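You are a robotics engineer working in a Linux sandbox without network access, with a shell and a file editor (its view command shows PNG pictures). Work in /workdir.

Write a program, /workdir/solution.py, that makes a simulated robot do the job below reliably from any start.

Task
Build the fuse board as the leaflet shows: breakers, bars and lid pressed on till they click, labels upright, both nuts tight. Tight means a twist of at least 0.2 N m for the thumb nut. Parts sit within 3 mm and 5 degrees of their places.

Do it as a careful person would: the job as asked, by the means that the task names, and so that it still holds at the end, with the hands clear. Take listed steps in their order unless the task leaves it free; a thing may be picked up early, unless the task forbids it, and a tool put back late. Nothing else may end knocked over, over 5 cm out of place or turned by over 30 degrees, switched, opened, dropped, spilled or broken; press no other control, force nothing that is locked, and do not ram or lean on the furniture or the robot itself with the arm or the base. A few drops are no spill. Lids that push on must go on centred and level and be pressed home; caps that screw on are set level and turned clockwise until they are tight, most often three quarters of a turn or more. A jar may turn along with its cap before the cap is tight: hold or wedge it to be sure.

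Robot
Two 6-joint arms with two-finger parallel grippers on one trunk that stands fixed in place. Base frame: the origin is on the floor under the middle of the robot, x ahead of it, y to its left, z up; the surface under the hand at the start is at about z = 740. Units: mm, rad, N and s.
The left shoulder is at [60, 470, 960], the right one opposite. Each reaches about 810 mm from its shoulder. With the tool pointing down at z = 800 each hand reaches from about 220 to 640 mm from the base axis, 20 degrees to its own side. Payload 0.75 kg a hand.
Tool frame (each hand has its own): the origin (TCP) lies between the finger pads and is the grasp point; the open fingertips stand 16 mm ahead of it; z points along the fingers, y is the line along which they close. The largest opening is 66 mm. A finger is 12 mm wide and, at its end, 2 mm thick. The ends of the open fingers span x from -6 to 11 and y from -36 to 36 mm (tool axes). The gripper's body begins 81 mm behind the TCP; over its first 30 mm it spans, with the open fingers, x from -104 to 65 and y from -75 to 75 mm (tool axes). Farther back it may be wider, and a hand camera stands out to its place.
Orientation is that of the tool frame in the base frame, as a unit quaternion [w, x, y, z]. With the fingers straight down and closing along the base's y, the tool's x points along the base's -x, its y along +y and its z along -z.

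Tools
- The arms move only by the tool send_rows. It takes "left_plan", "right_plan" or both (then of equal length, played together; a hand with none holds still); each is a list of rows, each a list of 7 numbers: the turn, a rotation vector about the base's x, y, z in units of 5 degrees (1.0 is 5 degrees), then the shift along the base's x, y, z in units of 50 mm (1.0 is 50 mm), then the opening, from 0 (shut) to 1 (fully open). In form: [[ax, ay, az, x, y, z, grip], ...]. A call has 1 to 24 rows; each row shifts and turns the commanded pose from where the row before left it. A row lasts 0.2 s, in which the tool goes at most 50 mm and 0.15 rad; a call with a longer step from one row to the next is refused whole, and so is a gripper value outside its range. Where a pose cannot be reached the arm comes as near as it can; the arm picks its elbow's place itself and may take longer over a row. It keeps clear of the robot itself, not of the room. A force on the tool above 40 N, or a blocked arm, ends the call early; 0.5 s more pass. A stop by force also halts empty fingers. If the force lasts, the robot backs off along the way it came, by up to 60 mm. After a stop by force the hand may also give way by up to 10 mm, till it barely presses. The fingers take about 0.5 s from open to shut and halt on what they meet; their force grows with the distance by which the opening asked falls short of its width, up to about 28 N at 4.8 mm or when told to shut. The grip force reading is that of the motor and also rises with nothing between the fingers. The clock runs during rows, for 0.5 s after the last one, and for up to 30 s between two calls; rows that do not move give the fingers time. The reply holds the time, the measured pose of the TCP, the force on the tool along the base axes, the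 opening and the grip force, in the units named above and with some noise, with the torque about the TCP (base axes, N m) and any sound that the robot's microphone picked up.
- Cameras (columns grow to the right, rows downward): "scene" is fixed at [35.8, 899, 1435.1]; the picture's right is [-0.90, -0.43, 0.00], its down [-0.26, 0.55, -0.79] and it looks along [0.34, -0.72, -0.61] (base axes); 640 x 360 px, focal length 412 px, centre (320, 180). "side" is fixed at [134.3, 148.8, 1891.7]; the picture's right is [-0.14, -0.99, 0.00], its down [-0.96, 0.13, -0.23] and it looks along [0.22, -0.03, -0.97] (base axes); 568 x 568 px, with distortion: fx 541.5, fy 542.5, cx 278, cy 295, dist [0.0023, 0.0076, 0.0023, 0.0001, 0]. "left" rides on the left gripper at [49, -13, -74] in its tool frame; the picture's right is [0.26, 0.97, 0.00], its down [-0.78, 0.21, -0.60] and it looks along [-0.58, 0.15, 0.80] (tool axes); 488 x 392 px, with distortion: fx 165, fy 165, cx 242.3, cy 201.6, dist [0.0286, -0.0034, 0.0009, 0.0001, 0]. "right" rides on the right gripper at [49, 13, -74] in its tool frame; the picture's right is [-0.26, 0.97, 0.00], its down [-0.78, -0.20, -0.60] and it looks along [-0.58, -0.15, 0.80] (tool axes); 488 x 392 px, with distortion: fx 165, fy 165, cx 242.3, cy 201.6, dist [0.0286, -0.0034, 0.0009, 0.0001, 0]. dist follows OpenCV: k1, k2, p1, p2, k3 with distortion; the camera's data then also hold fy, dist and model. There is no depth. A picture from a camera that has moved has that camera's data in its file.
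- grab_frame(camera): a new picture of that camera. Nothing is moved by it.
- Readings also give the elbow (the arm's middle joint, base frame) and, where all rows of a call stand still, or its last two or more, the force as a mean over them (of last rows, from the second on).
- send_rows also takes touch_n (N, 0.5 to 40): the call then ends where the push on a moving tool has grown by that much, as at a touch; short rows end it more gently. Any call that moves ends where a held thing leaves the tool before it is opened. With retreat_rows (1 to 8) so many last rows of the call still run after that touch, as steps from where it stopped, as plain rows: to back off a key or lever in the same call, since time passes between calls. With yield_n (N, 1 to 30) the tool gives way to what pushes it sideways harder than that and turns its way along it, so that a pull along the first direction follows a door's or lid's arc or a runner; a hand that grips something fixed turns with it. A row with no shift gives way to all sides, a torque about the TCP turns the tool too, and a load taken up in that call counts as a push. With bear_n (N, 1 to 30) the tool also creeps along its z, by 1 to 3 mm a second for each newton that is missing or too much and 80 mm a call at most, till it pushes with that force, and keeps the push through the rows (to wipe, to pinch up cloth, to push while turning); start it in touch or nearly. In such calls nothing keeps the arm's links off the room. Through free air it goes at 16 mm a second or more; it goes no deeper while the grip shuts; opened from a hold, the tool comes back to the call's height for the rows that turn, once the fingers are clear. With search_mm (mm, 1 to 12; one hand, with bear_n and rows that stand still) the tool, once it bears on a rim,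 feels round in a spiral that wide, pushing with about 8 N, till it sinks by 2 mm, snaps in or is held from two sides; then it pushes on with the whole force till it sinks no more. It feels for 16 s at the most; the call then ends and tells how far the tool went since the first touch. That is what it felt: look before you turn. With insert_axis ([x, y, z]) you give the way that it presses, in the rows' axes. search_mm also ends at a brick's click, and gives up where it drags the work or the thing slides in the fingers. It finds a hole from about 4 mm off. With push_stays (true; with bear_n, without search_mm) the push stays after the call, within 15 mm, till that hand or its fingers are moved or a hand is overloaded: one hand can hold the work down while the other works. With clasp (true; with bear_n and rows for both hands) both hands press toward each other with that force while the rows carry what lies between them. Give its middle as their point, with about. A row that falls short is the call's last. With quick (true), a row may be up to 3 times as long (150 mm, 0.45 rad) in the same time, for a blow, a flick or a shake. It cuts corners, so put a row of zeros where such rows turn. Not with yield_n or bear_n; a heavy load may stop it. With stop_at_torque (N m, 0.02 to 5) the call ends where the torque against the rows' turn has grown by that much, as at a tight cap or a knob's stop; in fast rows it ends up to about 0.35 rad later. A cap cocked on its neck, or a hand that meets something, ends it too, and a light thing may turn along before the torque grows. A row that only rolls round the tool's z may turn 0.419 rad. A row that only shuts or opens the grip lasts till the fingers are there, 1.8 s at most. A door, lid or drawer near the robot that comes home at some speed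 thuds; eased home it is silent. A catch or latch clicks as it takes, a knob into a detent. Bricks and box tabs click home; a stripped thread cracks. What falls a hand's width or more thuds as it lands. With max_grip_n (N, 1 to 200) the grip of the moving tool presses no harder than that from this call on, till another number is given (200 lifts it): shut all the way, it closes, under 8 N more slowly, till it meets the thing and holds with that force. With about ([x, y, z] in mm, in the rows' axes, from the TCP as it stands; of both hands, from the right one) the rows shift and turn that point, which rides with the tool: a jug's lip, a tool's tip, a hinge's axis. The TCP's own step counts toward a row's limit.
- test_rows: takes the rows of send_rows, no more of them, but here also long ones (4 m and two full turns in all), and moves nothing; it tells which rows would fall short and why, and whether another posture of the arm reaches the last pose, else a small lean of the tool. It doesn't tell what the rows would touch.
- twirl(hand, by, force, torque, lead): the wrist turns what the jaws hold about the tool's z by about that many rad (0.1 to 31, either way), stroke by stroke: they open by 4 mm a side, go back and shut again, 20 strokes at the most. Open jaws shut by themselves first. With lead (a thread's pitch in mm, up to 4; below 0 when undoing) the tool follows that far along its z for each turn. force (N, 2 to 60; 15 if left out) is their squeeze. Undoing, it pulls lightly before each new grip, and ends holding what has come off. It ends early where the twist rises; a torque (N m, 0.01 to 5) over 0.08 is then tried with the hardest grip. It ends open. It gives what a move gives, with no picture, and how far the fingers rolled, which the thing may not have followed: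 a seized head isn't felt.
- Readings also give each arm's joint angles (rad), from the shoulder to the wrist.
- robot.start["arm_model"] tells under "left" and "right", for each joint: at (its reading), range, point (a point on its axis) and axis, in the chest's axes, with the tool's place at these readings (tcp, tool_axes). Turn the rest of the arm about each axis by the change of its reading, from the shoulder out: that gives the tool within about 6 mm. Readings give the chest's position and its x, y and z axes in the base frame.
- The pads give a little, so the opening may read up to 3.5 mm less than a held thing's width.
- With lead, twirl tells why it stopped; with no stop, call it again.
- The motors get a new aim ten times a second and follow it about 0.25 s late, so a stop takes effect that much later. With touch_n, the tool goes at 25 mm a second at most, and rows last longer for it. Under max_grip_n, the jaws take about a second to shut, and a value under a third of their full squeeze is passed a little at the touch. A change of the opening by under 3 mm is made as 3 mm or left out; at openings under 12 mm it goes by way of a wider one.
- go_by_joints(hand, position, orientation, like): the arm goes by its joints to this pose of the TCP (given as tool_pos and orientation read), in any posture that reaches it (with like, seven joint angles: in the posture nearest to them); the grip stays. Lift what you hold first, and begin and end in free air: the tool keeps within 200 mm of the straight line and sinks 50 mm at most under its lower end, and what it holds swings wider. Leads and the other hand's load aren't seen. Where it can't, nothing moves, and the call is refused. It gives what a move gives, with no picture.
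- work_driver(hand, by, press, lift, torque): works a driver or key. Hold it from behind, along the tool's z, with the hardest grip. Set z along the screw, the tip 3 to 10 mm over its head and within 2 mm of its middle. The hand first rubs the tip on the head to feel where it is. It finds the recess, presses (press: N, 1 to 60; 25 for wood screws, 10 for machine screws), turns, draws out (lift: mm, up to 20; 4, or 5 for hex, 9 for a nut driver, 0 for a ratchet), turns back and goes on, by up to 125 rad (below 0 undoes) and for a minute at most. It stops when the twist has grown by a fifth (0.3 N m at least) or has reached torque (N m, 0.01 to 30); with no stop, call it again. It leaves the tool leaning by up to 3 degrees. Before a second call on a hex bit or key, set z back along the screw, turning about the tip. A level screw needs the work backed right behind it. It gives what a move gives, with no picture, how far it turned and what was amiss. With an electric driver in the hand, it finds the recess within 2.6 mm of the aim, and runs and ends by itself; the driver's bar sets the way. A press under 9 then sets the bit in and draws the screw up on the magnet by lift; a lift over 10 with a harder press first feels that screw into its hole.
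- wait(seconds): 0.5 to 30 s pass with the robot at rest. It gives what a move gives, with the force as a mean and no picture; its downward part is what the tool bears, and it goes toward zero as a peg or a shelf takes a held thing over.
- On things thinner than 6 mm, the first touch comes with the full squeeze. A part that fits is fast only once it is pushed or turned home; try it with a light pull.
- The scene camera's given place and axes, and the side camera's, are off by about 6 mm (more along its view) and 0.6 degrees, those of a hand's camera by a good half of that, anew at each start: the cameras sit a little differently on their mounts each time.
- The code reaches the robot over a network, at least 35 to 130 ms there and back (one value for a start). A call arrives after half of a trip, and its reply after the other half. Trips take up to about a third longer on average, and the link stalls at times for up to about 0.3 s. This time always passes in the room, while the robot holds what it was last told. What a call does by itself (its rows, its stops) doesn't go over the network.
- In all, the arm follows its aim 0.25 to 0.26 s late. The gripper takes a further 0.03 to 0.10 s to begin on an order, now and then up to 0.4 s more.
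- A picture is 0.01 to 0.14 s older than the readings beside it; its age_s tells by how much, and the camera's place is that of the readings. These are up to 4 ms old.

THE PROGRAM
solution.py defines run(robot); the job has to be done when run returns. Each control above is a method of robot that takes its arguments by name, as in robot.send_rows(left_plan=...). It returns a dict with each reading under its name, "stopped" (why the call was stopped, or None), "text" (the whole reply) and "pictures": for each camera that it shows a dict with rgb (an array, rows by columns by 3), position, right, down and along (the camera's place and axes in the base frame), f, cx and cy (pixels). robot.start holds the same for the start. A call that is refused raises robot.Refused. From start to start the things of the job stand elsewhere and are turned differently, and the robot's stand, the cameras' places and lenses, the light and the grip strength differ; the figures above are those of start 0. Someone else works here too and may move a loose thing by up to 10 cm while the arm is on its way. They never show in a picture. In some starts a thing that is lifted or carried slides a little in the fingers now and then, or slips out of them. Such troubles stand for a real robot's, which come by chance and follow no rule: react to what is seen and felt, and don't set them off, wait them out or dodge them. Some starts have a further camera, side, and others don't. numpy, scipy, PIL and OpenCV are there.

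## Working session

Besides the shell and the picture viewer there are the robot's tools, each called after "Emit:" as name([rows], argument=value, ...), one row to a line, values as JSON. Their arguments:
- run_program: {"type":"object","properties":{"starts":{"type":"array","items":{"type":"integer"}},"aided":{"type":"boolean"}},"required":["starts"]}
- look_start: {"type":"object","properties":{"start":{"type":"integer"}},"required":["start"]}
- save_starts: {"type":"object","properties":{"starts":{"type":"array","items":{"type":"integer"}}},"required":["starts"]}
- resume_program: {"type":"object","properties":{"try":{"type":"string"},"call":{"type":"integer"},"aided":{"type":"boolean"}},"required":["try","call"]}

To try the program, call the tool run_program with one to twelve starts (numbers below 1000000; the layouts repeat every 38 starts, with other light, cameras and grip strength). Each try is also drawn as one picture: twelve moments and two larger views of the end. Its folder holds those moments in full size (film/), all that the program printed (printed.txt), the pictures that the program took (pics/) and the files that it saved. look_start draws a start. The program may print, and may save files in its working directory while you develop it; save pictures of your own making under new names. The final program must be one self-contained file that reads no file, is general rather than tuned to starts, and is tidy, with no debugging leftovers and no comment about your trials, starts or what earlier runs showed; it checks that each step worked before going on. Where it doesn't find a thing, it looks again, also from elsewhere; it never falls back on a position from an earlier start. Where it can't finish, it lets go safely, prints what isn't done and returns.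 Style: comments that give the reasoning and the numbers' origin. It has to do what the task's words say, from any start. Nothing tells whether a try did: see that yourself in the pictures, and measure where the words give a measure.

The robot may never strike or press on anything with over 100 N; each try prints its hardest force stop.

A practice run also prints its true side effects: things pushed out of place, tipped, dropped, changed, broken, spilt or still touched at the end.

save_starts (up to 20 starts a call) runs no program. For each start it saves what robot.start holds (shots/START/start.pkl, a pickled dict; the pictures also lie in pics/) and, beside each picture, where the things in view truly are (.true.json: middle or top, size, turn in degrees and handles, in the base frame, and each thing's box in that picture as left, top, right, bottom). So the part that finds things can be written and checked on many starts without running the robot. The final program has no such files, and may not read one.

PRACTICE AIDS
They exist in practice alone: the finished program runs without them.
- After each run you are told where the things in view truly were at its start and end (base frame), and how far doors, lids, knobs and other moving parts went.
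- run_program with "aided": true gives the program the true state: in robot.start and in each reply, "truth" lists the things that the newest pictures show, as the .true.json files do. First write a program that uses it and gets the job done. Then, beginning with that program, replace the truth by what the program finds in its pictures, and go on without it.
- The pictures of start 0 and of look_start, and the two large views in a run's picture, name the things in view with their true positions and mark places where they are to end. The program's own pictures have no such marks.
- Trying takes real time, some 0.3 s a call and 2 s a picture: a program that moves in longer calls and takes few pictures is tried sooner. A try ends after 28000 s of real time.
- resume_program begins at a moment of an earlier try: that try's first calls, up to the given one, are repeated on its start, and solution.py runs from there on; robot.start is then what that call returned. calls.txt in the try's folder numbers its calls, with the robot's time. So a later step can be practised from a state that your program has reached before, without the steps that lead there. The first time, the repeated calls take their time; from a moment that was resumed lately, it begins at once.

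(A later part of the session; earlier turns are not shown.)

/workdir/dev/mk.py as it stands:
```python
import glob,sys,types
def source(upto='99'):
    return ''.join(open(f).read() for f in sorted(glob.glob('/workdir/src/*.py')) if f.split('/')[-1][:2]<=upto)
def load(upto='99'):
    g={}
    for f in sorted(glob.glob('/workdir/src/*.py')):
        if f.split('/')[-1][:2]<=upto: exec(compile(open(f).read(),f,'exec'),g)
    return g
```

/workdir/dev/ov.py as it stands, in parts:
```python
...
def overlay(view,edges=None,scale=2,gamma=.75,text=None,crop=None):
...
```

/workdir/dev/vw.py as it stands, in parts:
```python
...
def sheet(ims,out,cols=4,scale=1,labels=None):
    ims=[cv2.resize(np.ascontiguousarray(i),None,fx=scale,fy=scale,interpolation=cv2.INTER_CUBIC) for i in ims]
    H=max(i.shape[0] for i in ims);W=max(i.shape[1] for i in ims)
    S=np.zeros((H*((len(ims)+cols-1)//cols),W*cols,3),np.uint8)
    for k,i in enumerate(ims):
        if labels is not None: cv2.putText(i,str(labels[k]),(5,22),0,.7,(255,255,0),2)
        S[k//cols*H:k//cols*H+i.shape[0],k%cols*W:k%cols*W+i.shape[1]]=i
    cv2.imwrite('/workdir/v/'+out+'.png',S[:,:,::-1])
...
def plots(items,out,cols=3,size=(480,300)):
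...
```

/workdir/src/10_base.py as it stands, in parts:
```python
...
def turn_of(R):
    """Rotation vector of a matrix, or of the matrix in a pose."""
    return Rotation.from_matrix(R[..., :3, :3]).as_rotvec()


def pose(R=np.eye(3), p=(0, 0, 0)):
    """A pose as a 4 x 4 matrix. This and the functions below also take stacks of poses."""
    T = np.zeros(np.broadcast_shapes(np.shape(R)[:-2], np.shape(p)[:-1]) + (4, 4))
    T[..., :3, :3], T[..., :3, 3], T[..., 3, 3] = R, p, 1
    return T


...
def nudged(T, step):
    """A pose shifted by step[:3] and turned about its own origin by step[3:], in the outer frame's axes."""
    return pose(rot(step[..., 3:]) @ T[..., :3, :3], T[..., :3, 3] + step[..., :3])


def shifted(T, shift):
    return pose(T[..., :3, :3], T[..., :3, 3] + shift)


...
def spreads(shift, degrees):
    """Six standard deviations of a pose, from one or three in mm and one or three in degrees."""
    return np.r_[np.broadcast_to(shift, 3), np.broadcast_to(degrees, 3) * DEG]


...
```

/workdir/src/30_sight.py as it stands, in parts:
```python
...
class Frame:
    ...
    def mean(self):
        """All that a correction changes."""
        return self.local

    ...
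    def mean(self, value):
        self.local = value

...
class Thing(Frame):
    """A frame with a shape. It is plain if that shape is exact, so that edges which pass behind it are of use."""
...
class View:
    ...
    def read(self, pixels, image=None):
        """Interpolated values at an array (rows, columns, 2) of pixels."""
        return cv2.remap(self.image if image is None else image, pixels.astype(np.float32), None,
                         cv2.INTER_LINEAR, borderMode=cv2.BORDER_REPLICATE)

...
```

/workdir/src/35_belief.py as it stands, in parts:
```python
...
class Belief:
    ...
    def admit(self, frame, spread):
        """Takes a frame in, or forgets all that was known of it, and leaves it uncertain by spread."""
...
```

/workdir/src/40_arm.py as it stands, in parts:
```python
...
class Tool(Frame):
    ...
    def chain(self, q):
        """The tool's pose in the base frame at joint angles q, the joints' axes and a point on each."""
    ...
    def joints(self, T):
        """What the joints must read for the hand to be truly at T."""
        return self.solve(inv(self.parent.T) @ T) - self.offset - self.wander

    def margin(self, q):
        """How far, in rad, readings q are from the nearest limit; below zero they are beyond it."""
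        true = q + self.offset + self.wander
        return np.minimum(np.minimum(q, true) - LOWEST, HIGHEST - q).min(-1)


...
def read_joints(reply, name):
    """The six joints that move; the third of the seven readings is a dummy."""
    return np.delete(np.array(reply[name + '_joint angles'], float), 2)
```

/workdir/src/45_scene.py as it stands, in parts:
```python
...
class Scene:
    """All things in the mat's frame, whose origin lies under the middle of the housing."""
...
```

```bash
cd /workdir; cat > dev/t26.py <<'EOF'
import sys,time,pickle;sys.path[:0]=['/workdir/dev','/workdir']
import mk,vw,lib0,ov;globals().update(mk.load('45'))
np.set_printoptions(precision=1,suppress=True,linewidth=190)
d=pickle.load(open('dev/st3.pkl','rb'));print(type(d),len(d),[type(x) for x in d])
for x in d:
    if isinstance(x,dict): print(list(x)[:40])
o=d[1]
for k,T in o.items(): print(k,(inv(o['housing'])@T)[:3,3],turn_of(inv(o['housing'])@T)/DEG)
EOF
python dev/t26.py; cat runs/006_start0/printed.txt | tail -5 | cut -c1-1500
```

```text
<class 'tuple'> 2 [<class 'list'>, <class 'list'>]
right_joint angles: [0.36, 0.162, 0.0, 1.937, 0.168, 0.763, -0.445]
right_elbow: [160.0, -431.8, 1246.2]
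chest position: [-0.1, 0.1, 960.0]
chest axes: [[1.0, 0.0, 0.0], [0.0, 1.0, 0.0], [0.0, 0.0, 1.0]]
end 84.31202673912048 53.6Traceback (most recent call last):
  File "/workdir/dev/t26.py", line 8, in <module>
    for k,T in o.items(): print(k,(inv(o['housing'])@T)[:3,3],turn_of(inv(o['housing'])@T)/DEG)
               ^^^^^^^
AttributeError: 'list' object has no attribute 'items'
```

```bash
cd /workdir; grep -n "st3\|names\|kinds\|objs" dev/t1[0-4].py | head -20; python - <<'EOF'
import pickle,numpy as np
d=pickle.load(open('/workdir/dev/st3.pkl','rb'));print(len(d[0]),len(d[1]));print(d[1][0])
np.set_printoptions(precision=0,suppress=True)
for x in d[1]: print(x[0] if isinstance(x,tuple) else '',(x[1] if isinstance(x,tuple) else x)[:3,3])
EOF
```

```text
dev/t13.py:16:names=[k for k in FP if k not in('zc','pz','px')];n=len(names)
dev/t13.py:22:        for j,k in enumerate(names):
dev/t13.py:36:    for j,k in enumerate(names): FP[k]+=x[j]
dev/t14.py:5:S=shapes(PR);V=[mkview(*p) for p in P];cams,objs=pickle.load(open('st2.pkl','rb'))
dev/t14.py:8:for k,T,T0,sig in objs:
dev/t14.py:19:pickle.dump(([v.T for v in V],[(t.kind,t.T,t.T0,t.sig) for t in F]),open('st3.pkl','wb'));json.dump(PR,open('pr3.json','w'))
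50 21
('blue', array([[ 9.99999898e-01,  4.51191994e-04,  3.55216860e-06,
         4.67765240e+02],
       [-4.51192035e-04,  9.99999898e-01,  1.15958543e-05,
        -2.64571546e+02],
       [-3.54693629e-06, -1.15974559e-05,  1.00000000e+00,
         7.48000107e+02],
       [ 0.00000000e+00,  0.00000000e+00,  0.00000000e+00,
         1.00000000e+00]]), array([[   1.,    0.,    0.,  468.],
       [   0.,    1.,    0., -265.],
       [   0.,    0.,    1.,  748.],
       [   0.,    0.,    0.,    1.]]), array([3.e-01, 3.e-01, 3.e-03, 1.e-04, 1.e-04, 1.e-02]))
blue [ 468. -265.  748.]
blue [ 578. -105.  748.]
green [ 468. -220.  748.]
green [ 468. -175.  748.]
cover [606. 477. 748.]
orange [ 577. -165.  748.]
main [ 646. -312.  764.]
trip [246.  66. 755.]
blank [ 465. -120.  756.]
neutral [333.  30. 748.]
earth [ 361. -231.  755.]
grommet [392. -84. 748.]
grommet [286. 280. 746.]
grommet [290. 187. 746.]
orange [ 592. -165.  755.]
comb [382.  60. 748.]
lid [352. 450. 748.]
sleeve [301. -84. 748.]
sleeve [285.  -4. 740.]
nut [ 309. -218.  748.]
housing [530. 100. 748.]
```

```bash
cd /workdir; cat > src/50_motion.py <<'EOF'


# ---------------------------------------------------------------- moving an arm

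# A joint trails its command by this much (rad) for friction, whichever way it last went.
FRICTION = np.array([3.5, 20, 9, 4, 6, 4]) * 1e-3


class Trouble(Exception):
    """Something went otherwise than planned; the step in hand is looked at afresh."""


def eased(path, lengths):
    """Rows along a path whose legs take so many rows each at full speed. The first and last go at half speed."""
    way = np.r_[0, np.cumsum(lengths + 1e-9)]
    steps = np.ones(int(np.ceil(way[-1] + 0.9)))
    steps[[0, -1]] = 0.5
    marks = np.cumsum(steps) / steps.sum() * way[-1]
    return np.stack([np.interp(marks, way, column) for column in path.T], 1)


class Arm:
    """Drives one hand. The commands lead the wanted joint angles by what sag and friction will take off them."""

    def __init__(self, robot, scene, name):
        self.robot, self.scene, self.name = robot, scene, name
        self.hand, self.tool = scene.hands[name], scene.hands[name].tool
        self.way, self.bias, self.grip, self.in_step = np.zeros(6), np.zeros(6), 1.0, False
        self.note(robot.start)
        self.aim = self.tool.q + self.sag(self.tool.q)

    def note(self, reply):
        self.reply, self.tool.q = reply, read_joints(reply, self.name)
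        self.hand.opening = reply[self.name + '_opening']

    def sag(self, q):
        return np.array([0, -18, 8, 0, -15, 0]) * 1e-3 + 0 * q

    def sync(self):
        """Rows only add to the command, which is unknown at the start and after a stop; this sets it outright."""
        T = self.tool.chain(self.aim)[0]
        x, y, z, w = Rotation.from_matrix(T[:3, :3]).as_quat()
        self.note(self.robot.go_by_joints(hand=self.name, position=T[:3, 3].tolist(), orientation=[w, x, y, z],
                                          like=np.insert(self.aim, 2, 0).tolist()))
        self.in_step, self.bias = True, np.zeros(6)

    def send(self, aims, grips=None, **options):
        """Plays commanded joint angles, one a row."""
        T = self.tool.chain(np.vstack([self.aim, aims]))[0]
        rows = np.c_[turn_of(T[1:, :3, :3] @ T[:-1, :3, :3].swapaxes(1, 2)) / (5 * DEG),
                     np.diff(T[:, :3, 3], axis=0) / 50, np.broadcast_to(self.grip if grips is None else grips, len(aims))]
        for first in range(0, len(rows), 24):
            part = rows[first:first + 24]
            self.note(self.robot.send_rows(**{self.name + '_plan': part.tolist()}, **options))
            self.aim, self.grip = aims[first + len(part) - 1], part[-1, 6]
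            if self.reply['stopped']:
                self.aim, self.in_step = self.tool.q + self.sag(self.tool.q), False
                raise Trouble(f'the {self.name} arm was stopped: {self.reply["stopped"]}')

    def follow(self, path, speed=42, rest=1, grip=None):
        """Takes the joints along a path of readings, at speed mm a row, and learns from where they come to rest."""
        start, path = self.tool.q, np.vstack([self.tool.q, path])
        T = self.tool.chain(path)[0]
        turns = norm(turn_of(T[1:, :3, :3] @ T[:-1, :3, :3].swapaxes(1, 2)), axis=1)
        wanted = eased(path, np.maximum(norm(np.diff(T[:, :3, 3], axis=0), axis=1), turns * 350) / speed)
        aims, lead = [], self.aim - start - self.sag(start) - self.bias - FRICTION * self.way
        for q, step in zip(wanted, np.diff(wanted, axis=0, prepend=[start])):
            self.way = np.clip(self.way + step / 0.001, -1, 1)
            lead = lead * np.exp(-np.abs(step) / 0.002)
            aims.append(q + self.sag(q) + self.bias + FRICTION * self.way + lead)
        self.send(self.within_limits(np.array(aims + aims[-1:] * rest)), grip)
        gone = np.minimum(np.abs(self.tool.q - start) / 0.004, 1) * np.abs(self.way)
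        self.bias += 0.7 * gone * (wanted[-1] + lead - self.tool.q)

    def within_limits(self, aims):
        """Halves rows that would go further than a row may: 50 mm and 0.15 rad."""
        while True:
            T = self.tool.chain(np.vstack([self.aim, aims]))[0]
            steps = np.array([gap(a, b) for a, b in zip(T, T[1:])])
            long = np.flatnonzero((norm(steps[:, :3], axis=1) > 49.5) | (norm(steps[:, 3:], axis=1) > 0.148))
            if not len(long):
                return aims
            aims = np.insert(aims, long, (np.vstack([self.aim, aims])[long] + aims[long]) / 2, 0)

    def straight(self, A, B):
        """Joint readings along the straight way from one true pose to another."""
        step = gap(A, B)
        count = int(max(norm(step[:3]) / 6, norm(step[3:]) / 0.04)) + 1
        return self.tool.joints(nudged(A, np.outer(np.arange(1, count + 1) / count, step)))

    def line(self, T, speed=20, **options):
        self.follow(self.straight(self.tool.T, T), speed, **options)

    def jaws(self, opening, rows=4, **options):
        self.send(np.tile(self.aim, (rows, 1)), opening / OPEN, **options)

    def look(self, sought=None):
        picture = self.robot.grab_frame(camera=self.name)['pictures'][self.name]
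        return self.scene.see(self.hand, picture, sought)
EOF
cat > dev/x0.py <<'EOF'
"experiment harness"
import sys,os,time,pickle;sys.path[:0]=['/workdir/dev','/workdir']
import mk,vw,lib0,ov;globals().update(mk.load())
np.set_printoptions(precision=1,suppress=True,linewidth=200)
class Logged:
    def __init__(s,robot):
        s.r=robot;s.start=robot.start;s.Refused=robot.Refused;s.log=[('start',{},robot.start,{})];s.arms={};s.n=0
    def __getattr__(s,name):
        f=getattr(s.r,name)
        def call(**kw):
            r=f(**kw);s.n+=1
            s.log.append((name,kw,r,{}))
            t=r.get('text','')
            extra=[l for l in t.split('\n') if l and not l.startswith(('t:','left_','right_','chest'))]
            if name!='grab_frame' and extra: print('   >>',s.n,r.get('t'),extra)
            return r
        return call
    def save(s): pickle.dump(s.log,open('log.pkl','wb'))
_send=Arm.send
def send(self,aims,*a,**k):
    q0=self.tool.q.copy();a0=self.aim.copy()
    try: _send(self,aims,*a,**k)
    finally: self.robot.log[-1][3].update(arm=self.name,q0=q0,a0=a0,aims=aims,q=self.tool.q.copy(),way=self.way.copy(),held=self.hand.held and self.hand.held.kind,step=self.in_step)
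Arm.send=send
def start_no(): return int(os.getcwd().split('start')[-1])
def setup(robot,known=True):
    R=Logged(robot);S=Scene()
    if known:
        o=pickle.load(open('/workdir/dev/st3.pkl','rb'))[1];H=o[-1][1]
        for i,(k,T,_,_) in enumerate(o[:-1]):
            if i==14: continue
            t=Thing(k,inv(H)@T,S.bench);S.parts.append(t);S.belief.admit(t,spreads(1,1))
    A={n:Arm(R,S,n) for n in('left','right')}
    for n in A: S.see(A[n].hand,R.start['pictures'][n]);A[n].sync()
    return R,S,A['left'],A['right']
DOWN=np.diag([-1.,1,-1])
def ori(yaw=0,tilt=0,roll=0):
    return rot(Z*yaw*DEG)@rot(X*roll*DEG)@rot(-Y*tilt*DEG)@DOWN
PICS=[]
def look(arm,text='',sought=None):
    e=arm.look(sought);PICS.append(ov.overlay(e.view,None,1,text='%d %s'%(arm.robot.n,text)))
    cv2.imwrite('ov%03d.png'%arm.robot.n,ov.overlay(e.view,e,2)[...,::-1]);return e
def show(arm,T,text=''):
    g=gap(arm.tool.T,T);print('%-12s n%d t%.1f err'%(text,arm.robot.n,arm.reply['t']),-g[:3],-g[3:]/DEG,'e',(arm.aim-arm.tool.q)*1e3,'F',arm.reply[arm.name+'_contact_force'],'op',arm.hand.opening)
def finish(R):
    R.save()
    for i in range(0,len(PICS),12): vw.sheet(PICS[i:i+12],'x%d_%d'%(start_no(),i//12),4,.78)
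EOF
cat > solution.py <<'EOF'
import sys;sys.path.insert(0,'/workdir/dev')
from x0 import *
def run(robot):
    R,S,L,Rt=setup(robot);rng=np.random.default_rng(start_no())
    try:
        for arm,other in((L,Rt),(Rt,L)):
            s=other.tool.side;other.follow([other.tool.joints(pose(ori(0),(-200,-100-s*450,280)))])
            n=0
            while n<16:
                sd=arm.tool.side
                T=pose(ori(rng.uniform(-70,70),rng.uniform(-10,45),rng.uniform(-25,25)),(rng.uniform(-260,20),rng.uniform(-60,400) if sd<0 else rng.uniform(-480,-100),rng.uniform(190,230)))
                q=arm.tool.joints(T);T2=shifted(T,(0,0,-40))
                if min(arm.tool.margin(q),arm.tool.margin(arm.tool.joints(T2)))<.03: continue
                n+=1;arm.follow([q]);show(arm,T,'go')
                T2=shifted(T,(0,0,-25));arm.line(T2,12);show(arm,T2,'down')
                T2=shifted(T2,np.r_[rng.normal(size=2)*2,-8]);arm.line(T2,6);show(arm,T2,'fine')
    finally: finish(R)
EOF
```

```text
(no output)
```

Emit:
run_program(starts=[0,38,76,114])

```text
start 0: the program ran to its end; ended at 198 s after 100 calls; force stops 0; side effects: none; picture: runs/007_start0/film.png
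truly, at the start (base frame, mm): cable grommet middle [286.0, 189.0, 756.0], turned 162.0 degrees; cable grommet middle [276.0, 282.0, 746.0], turned 77.0 degrees; cable grommet middle [392.0, -84.0, 759.0], turned -167.0 degrees; spacer sleeve middle [301.0, -84.0, 768.0], turned 64.0 degrees; spacer sleeve middle [285.0, -4.0, 760.0], turned 105.0 degrees; front cover middle [607.0, 478.0, 773.0], turned -8.0 degrees; neutral bar middle [333.0, 30.0, 765.0], turned -90.0 degrees; earth bar middle [367.0, -247.0, 755.0], turned 18.0 degrees; main switch middle [611.0, -299.0, 766.0], turned -118.0 degrees; trip switch middle [281.0, 76.0, 763.0], turned 180.0 degrees; orange breaker middle [578.0, -165.0, 786.0], turned -90.0 degrees; blue breaker middle [468.0, -265.0, 786.0], turned -90.0 degrees; blue breaker middle [578.0, -105.0, 786.0], turned -90.0 degrees; green breaker middle [468.0, -220.0, 786.0], turned -90.0 degrees; green breaker middle [468.0, -175.0, 786.0], turned -90.0 degrees; blanking module middle [460.0, -88.0, 757.0], turned 96.0 degrees
truly, at the end (base frame, mm): cable grommet middle [286.0, 189.0, 756.0], turned 162.0 degrees; cable grommet middle [276.0, 282.0, 746.0], turned 77.0 degrees; cable grommet middle [392.0, -84.0, 759.0], turned -167.0 degrees; spacer sleeve middle [301.0, -84.0, 768.0], turned 64.0 degrees; spacer sleeve middle [285.0, -4.0, 760.0], turned 105.0 degrees; front cover middle [607.0, 478.0, 773.0], turned -8.0 degrees; neutral bar middle [333.0, 30.0, 765.0], turned -90.0 degrees; earth bar middle [367.0, -247.0, 755.0], turned 18.0 degrees; main switch middle [611.0, -299.0, 766.0], turned -118.0 degrees; trip switch middle [281.0, 76.0, 763.0], turned 180.0 degrees; orange breaker middle [578.0, -165.0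, 786.0], turned -90.0 degrees; blue breaker middle [468.0, -265.0, 786.0], turned -90.0 degrees; blue breaker middle [578.0, -105.0, 786.0], turned -90.0 degrees; green breaker middle [468.0, -220.0, 786.0], turned -90.0 degrees; green breaker middle [468.0, -175.0, 786.0], turned -90.0 degrees; blanking module middle [460.0, -88.0, 757.0], turned 96.0 degrees
["right joints allow a turn about the tool's z of: [1.92, -4.189]"]
go           n89 t179.1 err [-1.5 -3.5  1.5] [ 0.  -0.5 -0.4] e [ -2.8 -26.7  -7.8  10.2   1.2  -8.5] F [5.5, 6.8, -1.8] op 66.0
   >> 90 180.8 ["right joints allow a turn about the tool's z of: [1.92, -4.189]"]
down         n90 t180.8 err [ 2.6  0.8 -4. ] [-0.1  0.2 -0.2] e [-3.2 -4.6  0.5  1.1 -5.6 -7. ] F [0.1, 0.4, 4.5] op 66.0
   >> 91 182.0 ["right joints allow a turn about the tool's z of: [1.92, -4.189]"]
fine         n91 t182.0 err [1.9 0.3 4. ] [ 0.3 -0.6  0.5] e [ -0.7 -35.3   2.6  -3.8  -6.7   3.4] F [6.2, 9.1, 0.1] op 66.0
   >> 92 184.6 ["right joints allow a turn about the tool's z of: [2.967, -3.142]"]
go           n92 t184.6 err [-0.6  0.4 -2.8] [-0.5  0.3 -0. ] e [ -5.3  -5.6 -12.8  -2.4  -0.2  -2.7] F [-8.1, -7.7, -2.5] op 66.0
   >> 93 186.0 ["right joints allow a turn about the tool's z of: [2.793, -3.142]"]
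down         n93 t186.0 err [-0.8 -1.2 -1.5] [-0.1 -0.1 -0.4] e [-5.4 -0.9 -4.6  0.5 -4.9 -4.3] F [1.9, 1.8, 4.6] op 66.0
   >> 94 187.2 ["right joints allow a turn about the tool's z of: [2.793, -3.142]"]
fine         n94 t187.2 err [0.1 0.2 0.2] [ 0.2 -0.1  0.1] e [-3.1  0.8 -4.9  6.3 -1.5 -8.1] F [1.2, 0.6, 3.9] op 66.0
   >> 95 189.4 ["right joints allow a turn about the tool's z of: [2.443, -3.491]"]
go           n95 t189.4 err [ 0.1  0.3 -2.6] [0.1 0.3 0. ] e [  3.4  -3.7 -22.9  -5.2   1.1   0.3] F [-7.0, -9.8, 0.3] op 66.0
   >> 96 190.9 ["right joints allow a turn about the tool's z of: [2.443, -3.665]"]
down         n96 t190.9 err [-0.8  0.8  0. ] [-0.1  0.4  0.1] e [  2.5  -4.1   1.  -14.6  -6.2  10.3] F [0.5, 0.8, 5.1] op 66.0
   >> 97 192.3 ["right joints allow a turn about the tool's z of: [2.443, -3.665]"]
fine         n97 t192.3 err [ 1.5 -0.4 -1.6] [-0.2 -0.1 -0.3] e [ -3.4 -10.1   3.9  -5.5  -8.1   0.9] F [0.9, 2.5, 3.9] op 66.0
   >> 98 194.6 ["right joints allow a turn about the tool's z of: [3.84, -2.269]"]
go           n98 t194.6 err [ 2.1 -0.4  2.8] [-0.1 -0.8  0. ] e [ -3.2  -5.6 -12.3  10.8  -2.   -4.9] F [-7.1, -5.5, 0.8] op 66.0
   >> 99 196.2 ["right joints allow a turn about the tool's z of: [3.84, -2.094]"]
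down         n99 t196.2 err [-0.4 -1.6 -2.6] [-0.1 -0.1 -0.2] e [-1.2 -4.3 -8.1  3.1  8.2  2.5] F [2.6, 0.0, 3.9] op 66.0
   >> 100 197.6 ["right joints allow a turn about the tool's z of: [3.84, -2.094]"]
fine         n100 t197.6 err [0.4 1.1 1.7] [-0.1 -0.1 -0. ] e [ -5.   -5.5 -15.2  14.4  11.5 -10.8] F [-10.4, -7.3, 0.4] op 66.0

start 38: the program ran to its end; ended at 193 s after 100 calls; force stops 0; side effects: none; picture: runs/007_start38/film.png
truly, at the start (base frame, mm): cable grommet middle [286.0, 189.0, 756.0], turned 162.0 degrees; cable grommet middle [276.0, 282.0, 746.0], turned 77.0 degrees; cable grommet middle [392.0, -84.0, 759.0], turned -167.0 degrees; spacer sleeve middle [301.0, -84.0, 768.0], turned 64.0 degrees; spacer sleeve middle [285.0, -4.0, 760.0], turned 105.0 degrees; front cover middle [607.0, 478.0, 773.0], turned -8.0 degrees; neutral bar middle [333.0, 30.0, 765.0], turned -90.0 degrees; earth bar middle [367.0, -247.0, 755.0], turned 18.0 degrees; main switch middle [611.0, -299.0, 766.0], turned -118.0 degrees; trip switch middle [281.0, 76.0, 763.0], turned 180.0 degrees; orange breaker middle [578.0, -165.0, 786.0], turned -90.0 degrees; blue breaker middle [468.0, -265.0, 786.0], turned -90.0 degrees; blue breaker middle [578.0, -105.0, 786.0], turned -90.0 degrees; green breaker middle [468.0, -220.0, 786.0], turned -90.0 degrees; green breaker middle [468.0, -175.0, 786.0], turned -90.0 degrees; blanking module middle [460.0, -88.0, 757.0], turned 96.0 degrees
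truly, at the end (base frame, mm): cable grommet middle [286.0, 189.0, 756.0], turned 162.0 degrees; cable grommet middle [276.0, 282.0, 746.0], turned 77.0 degrees; cable grommet middle [392.0, -84.0, 759.0], turned -167.0 degrees; spacer sleeve middle [301.0, -84.0, 768.0], turned 64.0 degrees; spacer sleeve middle [285.0, -4.0, 760.0], turned 105.0 degrees; front cover middle [607.0, 478.0, 773.0], turned -8.0 degrees; neutral bar middle [333.0, 30.0, 765.0], turned -90.0 degrees; earth bar middle [367.0, -247.0, 755.0], turned 18.0 degrees; main switch middle [611.0, -299.0, 766.0], turned -118.0 degrees; trip switch middle [281.0, 76.0, 763.0], turned 180.0 degrees; orange breaker middle [578.0, -165.0, 786.0], turned -90.0 degrees; blue breaker middle [468.0, -265.0, 786.0], turned -90.0 degrees; blue breaker middle [578.0, -105.0, 786.0], turned -90.0 degrees; green breaker middle [468.0, -220.0, 786.0], turned -90.0 degrees; green breaker middle [468.0, -175.0, 786.0], turned -90.0 degrees; blanking module middle [460.0, -88.0, 757.0], turned 96.0 degrees
ut the tool's z of: [1.571, -4.363]"]
go           n89 t172.4 err [-0.9  0.2 -1. ] [-0.1 -0.   0.3] e [ -5.   -2.4 -21.    4.8   8.9   3.9] F [-9.8, -14.2, -4.7] op 65.9
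   >> 90 173.8 ["right joints allow a turn about the tool's z of: [1.571, -4.363]"]
down         n90 t173.8 err [ 0.3 -0.4 -1.6] [ 0.1 -0.  -0.1] e [ -3.   -0.1 -11.    1.4   5.2  -3.4] F [1.0, 2.2, 4.3] op 65.9
   >> 91 175.2 ["right joints allow a turn about the tool's z of: [1.571, -4.363]"]
fine         n91 t175.2 err [ 0.9 -0.1  0.9] [-0.1 -0.1 -0.2] e [  1.7 -43.7  -2.9  -2.6  -1.2  -6.8] F [12.7, 15.4, 2.3] op 65.9
   >> 92 177.6 ["right joints allow a turn about the tool's z of: [1.222, -4.712]"]
go           n92 t177.6 err [-0.1  1.2  1. ] [0.2 0.  0. ] e [ -4.1  -5.5 -15.1  -5.6  -2.8   4.3] F [-9.6, -12.2, -4.1] op 65.9
   >> 93 179.2 ["right joints allow a turn about the tool's z of: [1.222, -4.712]"]
down         n93 t179.2 err [ 1.  -0.4 -0.2] [-0.2  0.1 -0.4] e [ -2.8 -12.5  12.6  -3.7 -11.8   2.4] F [1.1, 2.1, 5.0] op 65.9
   >> 94 180.6 ["right joints allow a turn about the tool's z of: [1.222, -4.712]"]
fine         n94 t180.6 err [-0.7  1.1 -0.5] [-0. -0.  0.] e [  1.  -50.   10.4  -2.6  -9.1   0.7] F [12.3, 15.1, 2.2] op 65.9
   >> 95 184.2 ["right joints allow a turn about the tool's z of: [3.491, -2.443]"]
go           n95 t184.2 err [-0.5 -2.3  4.5] [ 0.3 -0.7 -0.3] e [  1.  -34.    3.4   1.2  -5.8  -3.9] F [11.0, 2.9, 0.2] op 65.9
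   >> 96 185.8 ["right joints allow a turn about the tool's z of: [3.491, -2.443]"]
down         n96 t185.8 err [-0.5  1.  -1.4] [-0.2  0.2  0.2] e [ 2.5 -2.4  6.1 -3.3 -8.3 -1.7] F [1.4, -0.4, 4.0] op 65.9
   >> 97 187.2 ["right joints allow a turn about the tool's z of: [3.491, -2.443]"]
fine         n97 t187.2 err [-0.4 -1.  -1.1] [-0.2  0.2 -0. ] e [-2.7 -3.4  5.4  7.9 -9.8 -6.1] F [1.6, 0.6, 3.4] op 65.9
   >> 98 189.7 ["right joints allow a turn about the tool's z of: [3.142, -2.793]"]
go           n98 t189.7 err [-1.3  2.6 -4.5] [-0.3  0.4  0.2] e [ -0.7 -12.9  -7.5   5.5  -0.3   0.4] F [-11.5, -7.9, -3.4] op 65.9
   >> 99 191.1 ["right joints allow a turn about the tool's z of: [3.142, -2.793]"]
down         n99 t191.1 err [ 1.4 -0.9 -0.9] [-0.1 -0.1  0. ] e [ -4.2 -12.7  11.2   6.8 -11.3  -4.6] F [2.1, 1.1, 3.8] op 65.9
   >> 100 192.5 ["right joints allow a turn about the tool's z of: [3.142, -2.793]"]
fine         n100 t192.5 err [-1.7  0.3 -2.1] [ 0.1  0.2 -0.1] e [  0.2 -10.2   0.2   4.7  -3.7  -0.2] F [4.1, 2.0, 3.8] op 65.9

start 76: the program ran to its end; ended at 190 s after 100 calls; force stops 0; side effects: none; picture: runs/007_start76/film.png
truly, at the start (base frame, mm): cable grommet middle [286.0, 189.0, 756.0], turned 162.0 degrees; cable grommet middle [276.0, 282.0, 746.0], turned 77.0 degrees; cable grommet middle [392.0, -84.0, 759.0], turned -167.0 degrees; spacer sleeve middle [301.0, -84.0, 768.0], turned 64.0 degrees; spacer sleeve middle [285.0, -4.0, 760.0], turned 105.0 degrees; front cover middle [607.0, 478.0, 773.0], turned -8.0 degrees; neutral bar middle [333.0, 30.0, 765.0], turned -90.0 degrees; earth bar middle [367.0, -247.0, 755.0], turned 18.0 degrees; main switch middle [611.0, -299.0, 766.0], turned -118.0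 degrees; trip switch middle [281.0, 76.0, 763.0], turned 180.0 degrees; orange breaker middle [578.0, -165.0, 786.0], turned -90.0 degrees; blue breaker middle [468.0, -265.0, 786.0], turned -90.0 degrees; blue breaker middle [578.0, -105.0, 786.0], turned -90.0 degrees; green breaker middle [468.0, -220.0, 786.0], turned -90.0 degrees; green breaker middle [468.0, -175.0, 786.0], turned -90.0 degrees; blanking module middle [460.0, -88.0, 757.0], turned 96.0 degrees
truly, at the end (base frame, mm): cable grommet middle [286.0, 189.0, 756.0], turned 162.0 degrees; cable grommet middle [276.0, 282.0, 746.0], turned 77.0 degrees; cable grommet middle [392.0, -84.0, 759.0], turned -167.0 degrees; spacer sleeve middle [301.0, -84.0, 768.0], turned 64.0 degrees; spacer sleeve middle [285.0, -4.0, 760.0], turned 105.0 degrees; front cover middle [607.0, 478.0, 773.0], turned -8.0 degrees; neutral bar middle [333.0, 30.0, 765.0], turned -90.0 degrees; earth bar middle [367.0, -247.0, 755.0], turned 18.0 degrees; main switch middle [611.0, -299.0, 766.0], turned -118.0 degrees; trip switch middle [281.0, 76.0, 763.0], turned 180.0 degrees; orange breaker middle [578.0, -165.0, 786.0], turned -90.0 degrees; blue breaker middle [468.0, -265.0, 786.0], turned -90.0 degrees; blue breaker middle [578.0, -105.0, 786.0], turned -90.0 degrees; green breaker middle [468.0, -220.0, 786.0], turned -90.0 degrees; green breaker middle [468.0, -175.0, 786.0], turned -90.0 degrees; blanking module middle [460.0, -88.0, 757.0], turned 96.0 degrees
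"right joints allow a turn about the tool's z of: [2.443, -3.491]"]
go           n89 t170.2 err [-0.5  0.7  0.5] [-0.   0.   0.3] e [ 6.6 -8.3 -8.7 -6.1  5.1  3.7] F [-5.5, -10.7, -2.4] op 66.0
   >> 90 171.7 ["right joints allow a turn about the tool's z of: [2.443, -3.491]"]
down         n90 t171.7 err [ 0.6 -1.8 -2.7] [-0.  -0.   0.1] e [ 4.6 -6.6 -3.5 -4.6  4.5 10.9] F [0.5, 1.8, 4.5] op 66.0
   >> 91 173.1 ["right joints allow a turn about the tool's z of: [2.443, -3.491]"]
fine         n91 t173.1 err [-0.8  1.6  1.2] [ 0.2 -0.3 -0. ] e [  3.6  -6.6 -15.4  -1.9   1.3   5.1] F [-3.8, -9.9, -0.1] op 66.0
   >> 92 175.6 ["right joints allow a turn about the tool's z of: [1.92, -4.014]"]
go           n92 t175.6 err [-1.5 -0.9  3.4] [ 0.2 -0.2 -0.1] e [ -2.9 -34.5  -3.    4.1  11.3   4.5] F [7.9, 7.3, -1.2] op 66.0
   >> 93 177.3 ["right joints allow a turn about the tool's z of: [1.92, -4.014]"]
down         n93 t177.3 err [ 0.5 -0.3 -1. ] [-0.   0.1 -0.3] e [-0.6 -0.9 -1.4  0.8  0.9  3.2] F [1.4, 1.0, 4.1] op 66.0
   >> 94 178.6 ["right joints allow a turn about the tool's z of: [1.92, -4.014]"]
fine         n94 t178.6 err [ 0.6 -0.  -1.8] [-0.3  0.3  0.1] e [ 2.  -8.6  3.4 -3.5 -3.3 -1.5] F [0.0, 0.6, 4.1] op 66.0
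   >> 95 181.6 ["right joints allow a turn about the tool's z of: [0.698, -5.236]"]
go           n95 t181.6 err [-1.8  1.   3.1] [ 0.6 -0.  -0.1] e [  2.  -37.6   2.7 -10.7  -4.4   3.7] F [7.0, 9.2, -1.7] op 66.0
   >> 96 183.1 ["right joints allow a turn about the tool's z of: [0.698, -5.236]"]
down         n96 t183.1 err [ 1.9 -1.7 -2.8] [ 0.1  0.2 -0.2] e [ 3.5 -4.1 -0.4 -7.8  5.6  1.3] F [0.9, 2.0, 4.0] op 66.0
   >> 97 184.5 ["right joints allow a turn about the tool's z of: [0.698, -5.236]"]
fine         n97 t184.5 err [ 0.3  1.5 -0.7] [-0.3 -0.   0.1] e [ 5.7 -9.5  6.5 -6.6 -0.5  4.2] F [0.1, 1.2, 3.8] op 66.0
   >> 98 187.5 ["right joints allow a turn about the tool's z of: [2.967, -2.967]"]
go           n98 t187.5 err [-1.7  1.6  1.7] [-0.3 -0.3  0.5] e [ -6.2 -39.6   0.3   6.1   3.6  -2.6] F [10.3, 3.0, -0.2] op 66.0
   >> 99 189.0 ["right joints allow a turn about the tool's z of: [2.967, -2.967]"]
down         n99 t189.0 err [-1.6 -1.1 -3.2] [0.3 0.6 0.1] e [  1.7  -6.3  -2.4 -16.1  -1.5  18.6] F [2.2, 0.5, 4.2] op 66.0
   >> 100 190.2 ["right joints allow a turn about the tool's z of: [2.967, -2.967]"]
fine         n100 t190.2 err [-0.4 -0.  -1.4] [-0.3  0.2  0.2] e [  5.9  -7.8  -1.1 -12.3  -1.   18. ] F [1.6, -0.9, 4.4] op 66.0

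start 114: the program ran to its end; ended at 189 s after 100 calls; force stops 0; side effects: none; picture: runs/007_start114/film.png
truly, at the start (base frame, mm): cable grommet middle [286.0, 189.0, 756.0], turned 162.0 degrees; cable grommet middle [276.0, 282.0, 746.0], turned 77.0 degrees; cable grommet middle [392.0, -84.0, 759.0], turned -167.0 degrees; spacer sleeve middle [301.0, -84.0, 768.0], turned 64.0 degrees; spacer sleeve middle [285.0, -4.0, 760.0], turned 105.0 degrees; front cover middle [607.0, 478.0, 773.0], turned -8.0 degrees; neutral bar middle [333.0, 30.0, 765.0], turned -90.0 degrees; earth bar middle [367.0, -247.0, 755.0], turned 18.0 degrees; main switch middle [611.0, -299.0, 766.0], turned -118.0 degrees; trip switch middle [281.0, 76.0, 763.0], turned 180.0 degrees; orange breaker middle [578.0, -165.0, 786.0], turned -90.0 degrees; blue breaker middle [468.0, -265.0, 786.0], turned -90.0 degrees; blue breaker middle [578.0, -105.0, 786.0], turned -90.0 degrees; green breaker middle [468.0, -220.0, 786.0], turned -90.0 degrees; green breaker middle [468.0, -175.0, 786.0], turned -90.0 degrees; blanking module middle [460.0, -88.0, 757.0], turned 96.0 degrees
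truly, at the end (base frame, mm): cable grommet middle [286.0, 189.0, 756.0], turned 162.0 degrees; cable grommet middle [276.0, 282.0, 746.0], turned 77.0 degrees; cable grommet middle [392.0, -84.0, 759.0], turned -167.0 degrees; spacer sleeve middle [301.0, -84.0, 768.0], turned 64.0 degrees; spacer sleeve middle [285.0, -4.0, 760.0], turned 105.0 degrees; front cover middle [607.0, 478.0, 773.0], turned -8.0 degrees; neutral bar middle [333.0, 30.0, 765.0], turned -90.0 degrees; earth bar middle [367.0, -247.0, 755.0], turned 18.0 degrees; main switch middle [611.0, -299.0, 766.0], turned -118.0 degrees; trip switch middle [281.0, 76.0, 763.0], turned 180.0 degrees; orange breaker middle [578.0, -165.0, 786.0], turned -90.0 degrees; blue breaker middle [468.0, -265.0, 786.0], turned -90.0 degrees; blue breaker middle [578.0, -105.0, 786.0], turned -90.0 degrees; green breaker middle [468.0, -220.0, 786.0], turned -90.0 degrees; green breaker middle [468.0, -175.0, 786.0], turned -90.0 degrees; blanking module middle [460.0, -88.0, 757.0], turned 96.0 degrees
> 89 169.9 ["right joints allow a turn about the tool's z of: [2.443, -3.665]"]
go           n89 t169.9 err [-1.2  1.7  4.9] [-0.2 -0.3  0.1] e [ -2.3 -34.5 -10.   12.7  -2.2 -12.9] F [-0.8, 0.7, -6.7] op 65.9
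   >> 90 171.5 ["right joints allow a turn about the tool's z of: [2.443, -3.665]"]
down         n90 t171.5 err [ 0.2 -1.3 -3.9] [ 0.   0.3 -0.1] e [-2.8 -3.   1.5 -2.1 -4.4  1.5] F [2.0, 1.7, 4.9] op 65.9
   >> 91 172.7 ["right joints allow a turn about the tool's z of: [2.443, -3.665]"]
fine         n91 t172.7 err [-0.6  0.4 -1.8] [-0.2  0.2  0.1] e [ 1.5 -5.6  3.9 -7.  -8.1  6. ] F [1.3, -0.4, 4.4] op 65.9
   >> 92 174.8 ["right joints allow a turn about the tool's z of: [2.443, -3.491]"]
go           n92 t174.8 err [0.8 1.5 0.6] [ 0.1 -0.2 -0. ] e [ 0.7 -7.2 -7.7  2.7  5.1 -4.1] F [-7.1, -10.2, -2.1] op 65.9
   >> 93 176.4 ["right joints allow a turn about the tool's z of: [2.443, -3.491]"]
down         n93 t176.4 err [-0.9 -0.9 -2. ] [-0.1 -0.1 -0. ] e [-4.4 -4.3 -1.4  3.6  0.2 -3.5] F [-0.5, 0.8, 4.1] op 65.9
   >> 94 177.8 ["right joints allow a turn about the tool's z of: [2.618, -3.491]"]
fine         n94 t177.8 err [1.  1.4 1.4] [-0.  -0.2  0.1] e [-0.4 -8.1 -6.4  7.2 -6.9 -6.8] F [-4.9, -8.4, 0.9] op 65.9
   >> 95 180.6 ["right joints allow a turn about the tool's z of: [1.745, -4.363]"]
go           n95 t180.6 err [-0.  -1.7  3.6] [ 0.4 -0.6 -0.2] e [ -4.9 -32.5   1.4  -1.7  -0.8   1. ] F [8.8, 6.5, -0.9] op 65.9
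   >> 96 182.1 ["right joints allow a turn about the tool's z of: [1.745, -4.363]"]
down         n96 t182.1 err [-1.6 -1.3 -2.5] [-0.3  0.4 -0.2] e [ 1.7  0.3 -1.6 -2.9 -3.4 -0.9] F [1.8, 0.2, 5.1] op 65.9
   >> 97 183.3 ["right joints allow a turn about the tool's z of: [1.745, -4.363]"]
fine         n97 t183.3 err [ 0.2 -0.5 -0.2] [-0.2  0.4 -0.1] e [ -2.9  -2.8   5.3  -6.4 -10.9  -0.1] F [0.7, 1.2, 4.7] op 65.9
   >> 98 186.7 ["right joints allow a turn about the tool's z of: [3.142, -2.793]"]
go           n98 t186.7 err [ 0.7 -0.3  4.8] [ 0.7 -0.8  0. ] e [  0.  -26.9   3.    0.8  -4.3  -1.5] F [8.1, 4.3, 1.0] op 65.9
   >> 99 188.2 ["right joints allow a turn about the tool's z of: [3.142, -2.793]"]
down         n99 t188.2 err [-1.4  0.9 -3.6] [-0.4  0.4  0.5] e [ 0.8 -0.6  1.4  2.8 -5.   0.2] F [0.6, 0.0, 5.1] op 65.9
   >> 100 189.4 ["right joints allow a turn about the tool's z of: [3.142, -2.793]"]
fine         n100 t189.4 err [ 1.3 -0.7 -0.5] [-0.1 -0.  -0.1] e [-1.  -1.7  3.6  3.2 -4.1  0.2] F [1.1, -1.1, 5.2] op 65.9
```

```bash
cd /workdir; python - <<'EOF'
s=open('dev/x0.py').read()
s=s.replace("class Logged:","_out=None\ndef print(*a,**k):\n    global _out\n    import builtins\n    if not os.getcwd().startswith('/workdir/runs'): return builtins.print(*a,**k)\n    _out=_out or open('out.txt','w');builtins.print(*a,**k,file=_out,flush=True)\nclass Logged:")
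s=s.replace("('t:','left_','right_','chest')","('t:','left_','right_','chest','left joints allow','right joints allow')")
open('dev/x0.py','w').write(s)
EOF
cat > dev/t27.py <<'EOF'
import sys,glob;sys.path[:0]=['/workdir/dev']
from x0 import *
rows=[]
for f in sorted(glob.glob('/workdir/runs/007*/log.pkl')):
    S=Scene();k=0
    for name,kw,r,x in pickle.load(open(f,'rb')):
        if not x: continue
        t=S.hands[x['arm']].tool;q=x['q'];T,ax,pt=t.chain(q)
        lev=lambda j,p:np.cross(p-pt[j],[0,0,-1])@ax[j]/100
        E,W,P=pt[2],pt[3],T[:3,3];A=np.vstack([x['a0'],x['aims']])
        rows.append((f.split('/')[-2]+x['arm'][0],(x['aims'][-1]-q)*1e3,(q-x['q0'])*1e3,x['way'],[[lev(j,p) for p in(E,W,P)]+[np.cross(T[:3,0],[0,0,-1])@ax[j]] for j in range(6)],(A[-1]-A[-4 if len(A)>4 else 0])*1e3,(x['a0']-x['q0'])*1e3,q))
names=np.array([r[0] for r in rows]);e,dq,way,lv,last,e0,Q=(np.array([r[i] for r in rows]) for i in range(1,8))
items=[]
for j in range(6):
    ok=(np.abs(dq[:,j])>10)&(np.abs(way[:,j])==1)&(np.sign(dq[:,j])==way[:,j])&(np.sign(last[:,j])==way[:,j])
    cols={0:[],1:[0,1,2],2:[1,2],3:[2,3],4:[2,3],5:[3]}[j]
    A=np.c_[way[:,j],np.ones(len(e)),lv[:,j][:,cols]];x=np.linalg.lstsq(A[ok],e[ok,j],rcond=None)[0];res=e[:,j]-A@x
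    print(j,ok.sum(),x.round(2).tolist(),'rms',res[ok].std().round(1))
    out=[]
    for n in sorted(set(names)):
        m=(names==n)&ok;out.append(np.linalg.lstsq(A[m,:2],res[m],rcond=None)[0]);
    print('   per arm d:',np.array(out)[:,0]+x[0],'bias',np.array(out)[:,1])
    c=e[:,j]-A[:,1:]@x[1:]
    items.append(('j%d e-sag vs asinh dq'%j,[(np.arcsinh(dq[:,j]/3),c)],False))
vw.plots(items,'a')
EOF
python dev/t27.py
```

```text
0 181 [2.76, 0.0] rms 3.2
   per arm d: [2.8 3.1 3.1 2.5 2.5 2.2 3.8 2.2] bias [-0.1 -1.4  0.8 -1.2  0.3  0.3 -0.5  1.3]
1 326 [15.7, -27.85, -10.96, 5.1, 0.23] rms 4.0
   per arm d: [15.2 16.4 15.  16.9 14.8 16.2 15.4 15.7] bias [-0.5  1.5 -0.1 -0.3  1.   0.7 -0.8 -0.9]
2 346 [6.68, 11.81, -5.84, -0.02] rms 5.0
   per arm d: [7.6 7.7 6.5 6.2 5.6 8.1 6.3 5.3] bias [-0.2 -3.   1.1  0.1  1.4 -2.   2.3  0.7]
3 248 [2.63, -0.23, -4.85, 1.49] rms 4.4
   per arm d: [2.4 3.6 2.6 2.  1.7 2.7 4.2 1.4] bias [ 0.8 -0.   0.5  0.7  0.6  0.  -1.6 -0. ]
4 369 [4.04, -0.51, -3.13, -0.46] rms 4.2
   per arm d: [5.4 4.2 4.1 3.2 2.9 5.2 4.1 3.6] bias [ 0.3  0.3 -0.3 -0.1 -1.4  1.2 -1.4  1.9]
5 307 [3.92, 1.34, 1.15] rms 5.9
   per arm d: [4.6 3.8 5.1 2.4 2.8 3.2 5.3 3.4] bias [-0.2 -1.9 -0.5 -1.9 -0.5 -0.4  2.5  2. ]
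```

View /workdir/v/a.png

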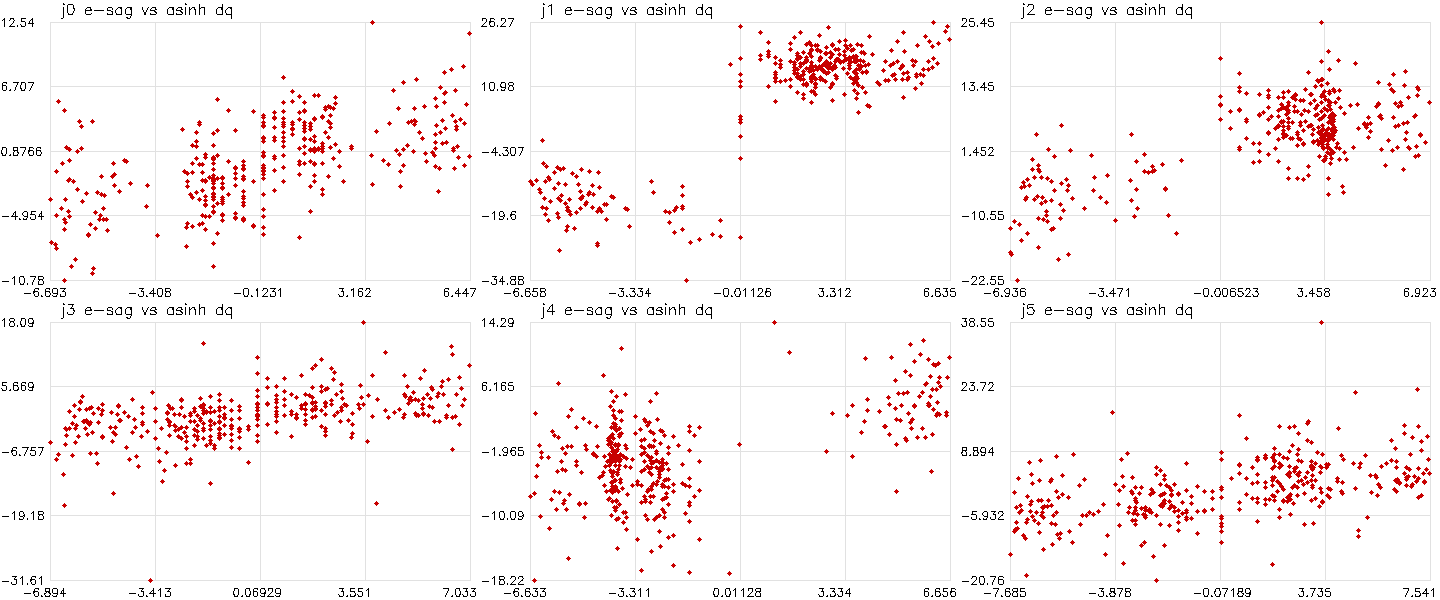

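```bash
cd /workdir; cat >> dev/t27.py <<'EOF'
items=[];RES=np.zeros_like(e)
for j in range(6):
    ok=(np.abs(dq[:,j])>10)&(np.abs(way[:,j])==1)&(np.sign(dq[:,j])==way[:,j])&(np.sign(last[:,j])==way[:,j])
    cols={0:[],1:[0,1,2],2:[1,2],3:[2,3],4:[2,3],5:[3]}[j]
    A=np.c_[way[:,j],np.ones(len(e)),lv[:,j][:,cols]];x=np.linalg.lstsq(A[ok],e[ok,j],rcond=None)[0];RES[:,j]=e[:,j]-A@x
    m=np.flatnonzero(names==names[5]);items.append(('j%d res vs time'%j,[(np.arange(len(m)),RES[m,j])],True))
    r=RES[:,j];print(j,[np.corrcoef(r[:-k],r[k:])[0,1].round(2).item() for k in(1,2,3,4,6)])
    best=[]
    for n in sorted(set(names)):
        m=(names==n);W=np.arange(2,400,.25)
        p=[np.abs(np.mean((r[m]-r[m].mean())*np.exp(1j*w*Q[m,j])))*2 for w in W];best.append((W[np.argmax(p)].item(),round(max(p).item(),1)))
    print('   ',best)
print(np.corrcoef(RES.T).round(2)*100)
vw.plots(items,'a')
EOF
python dev/t27.py | tail -18
```

```text
0 [0.18, 0.15, 0.09, 0.08, 0.12]
    [(81.75, 1.6), (318.5, 1.9), (359.5, 1.5), (207.25, 1.9), (130.5, 2.2), (199.0, 2.2), (101.5, 2.0), (273.75, 1.7)]
1 [0.24, -0.01, 0.03, -0.07, 0.01]
    [(117.75, 2.4), (156.5, 2.8), (23.25, 3.0), (162.75, 2.0), (37.5, 3.2), (367.75, 3.1), (60.0, 3.4), (309.5, 2.4)]
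2 [0.31, 0.12, 0.11, 0.07, 0.12]
    [(134.75, 3.2), (352.0, 3.9), (126.75, 2.6), (4.25, 2.1), (81.75, 2.5), (131.75, 3.9), (84.25, 3.1), (9.75, 3.0)]
3 [0.22, 0.03, -0.01, -0.04, 0.02]
    [(266.0, 2.8), (223.75, 2.5), (293.25, 2.8), (4.75, 2.6), (4.75, 2.5), (200.0, 2.3), (18.75, 3.0), (133.0, 3.4)]
4 [0.24, 0.07, 0.07, 0.0, 0.09]
    [(255.0, 2.6), (196.25, 4.1), (381.25, 2.9), (352.25, 2.6), (44.0, 3.0), (272.25, 2.8), (371.5, 3.1), (252.25, 3.1)]
5 [0.31, 0.13, -0.04, -0.01, 0.08]
    [(21.5, 4.5), (219.25, 3.7), (41.75, 4.4), (125.5, 3.3), (281.5, 3.9), (36.25, 3.0), (73.75, 5.5), (343.25, 3.9)]
[[100.   3.   1. -34.   7.  56.]
 [  3. 100. -61.  -8.  21.   8.]
 [  1. -61. 100.   3. -64.   2.]
 [-34.  -8.   3. 100.   2. -74.]
 [  7.  21. -64.   2. 100.   1.]
 [ 56.   8.   2. -74.   1. 100.]]
```

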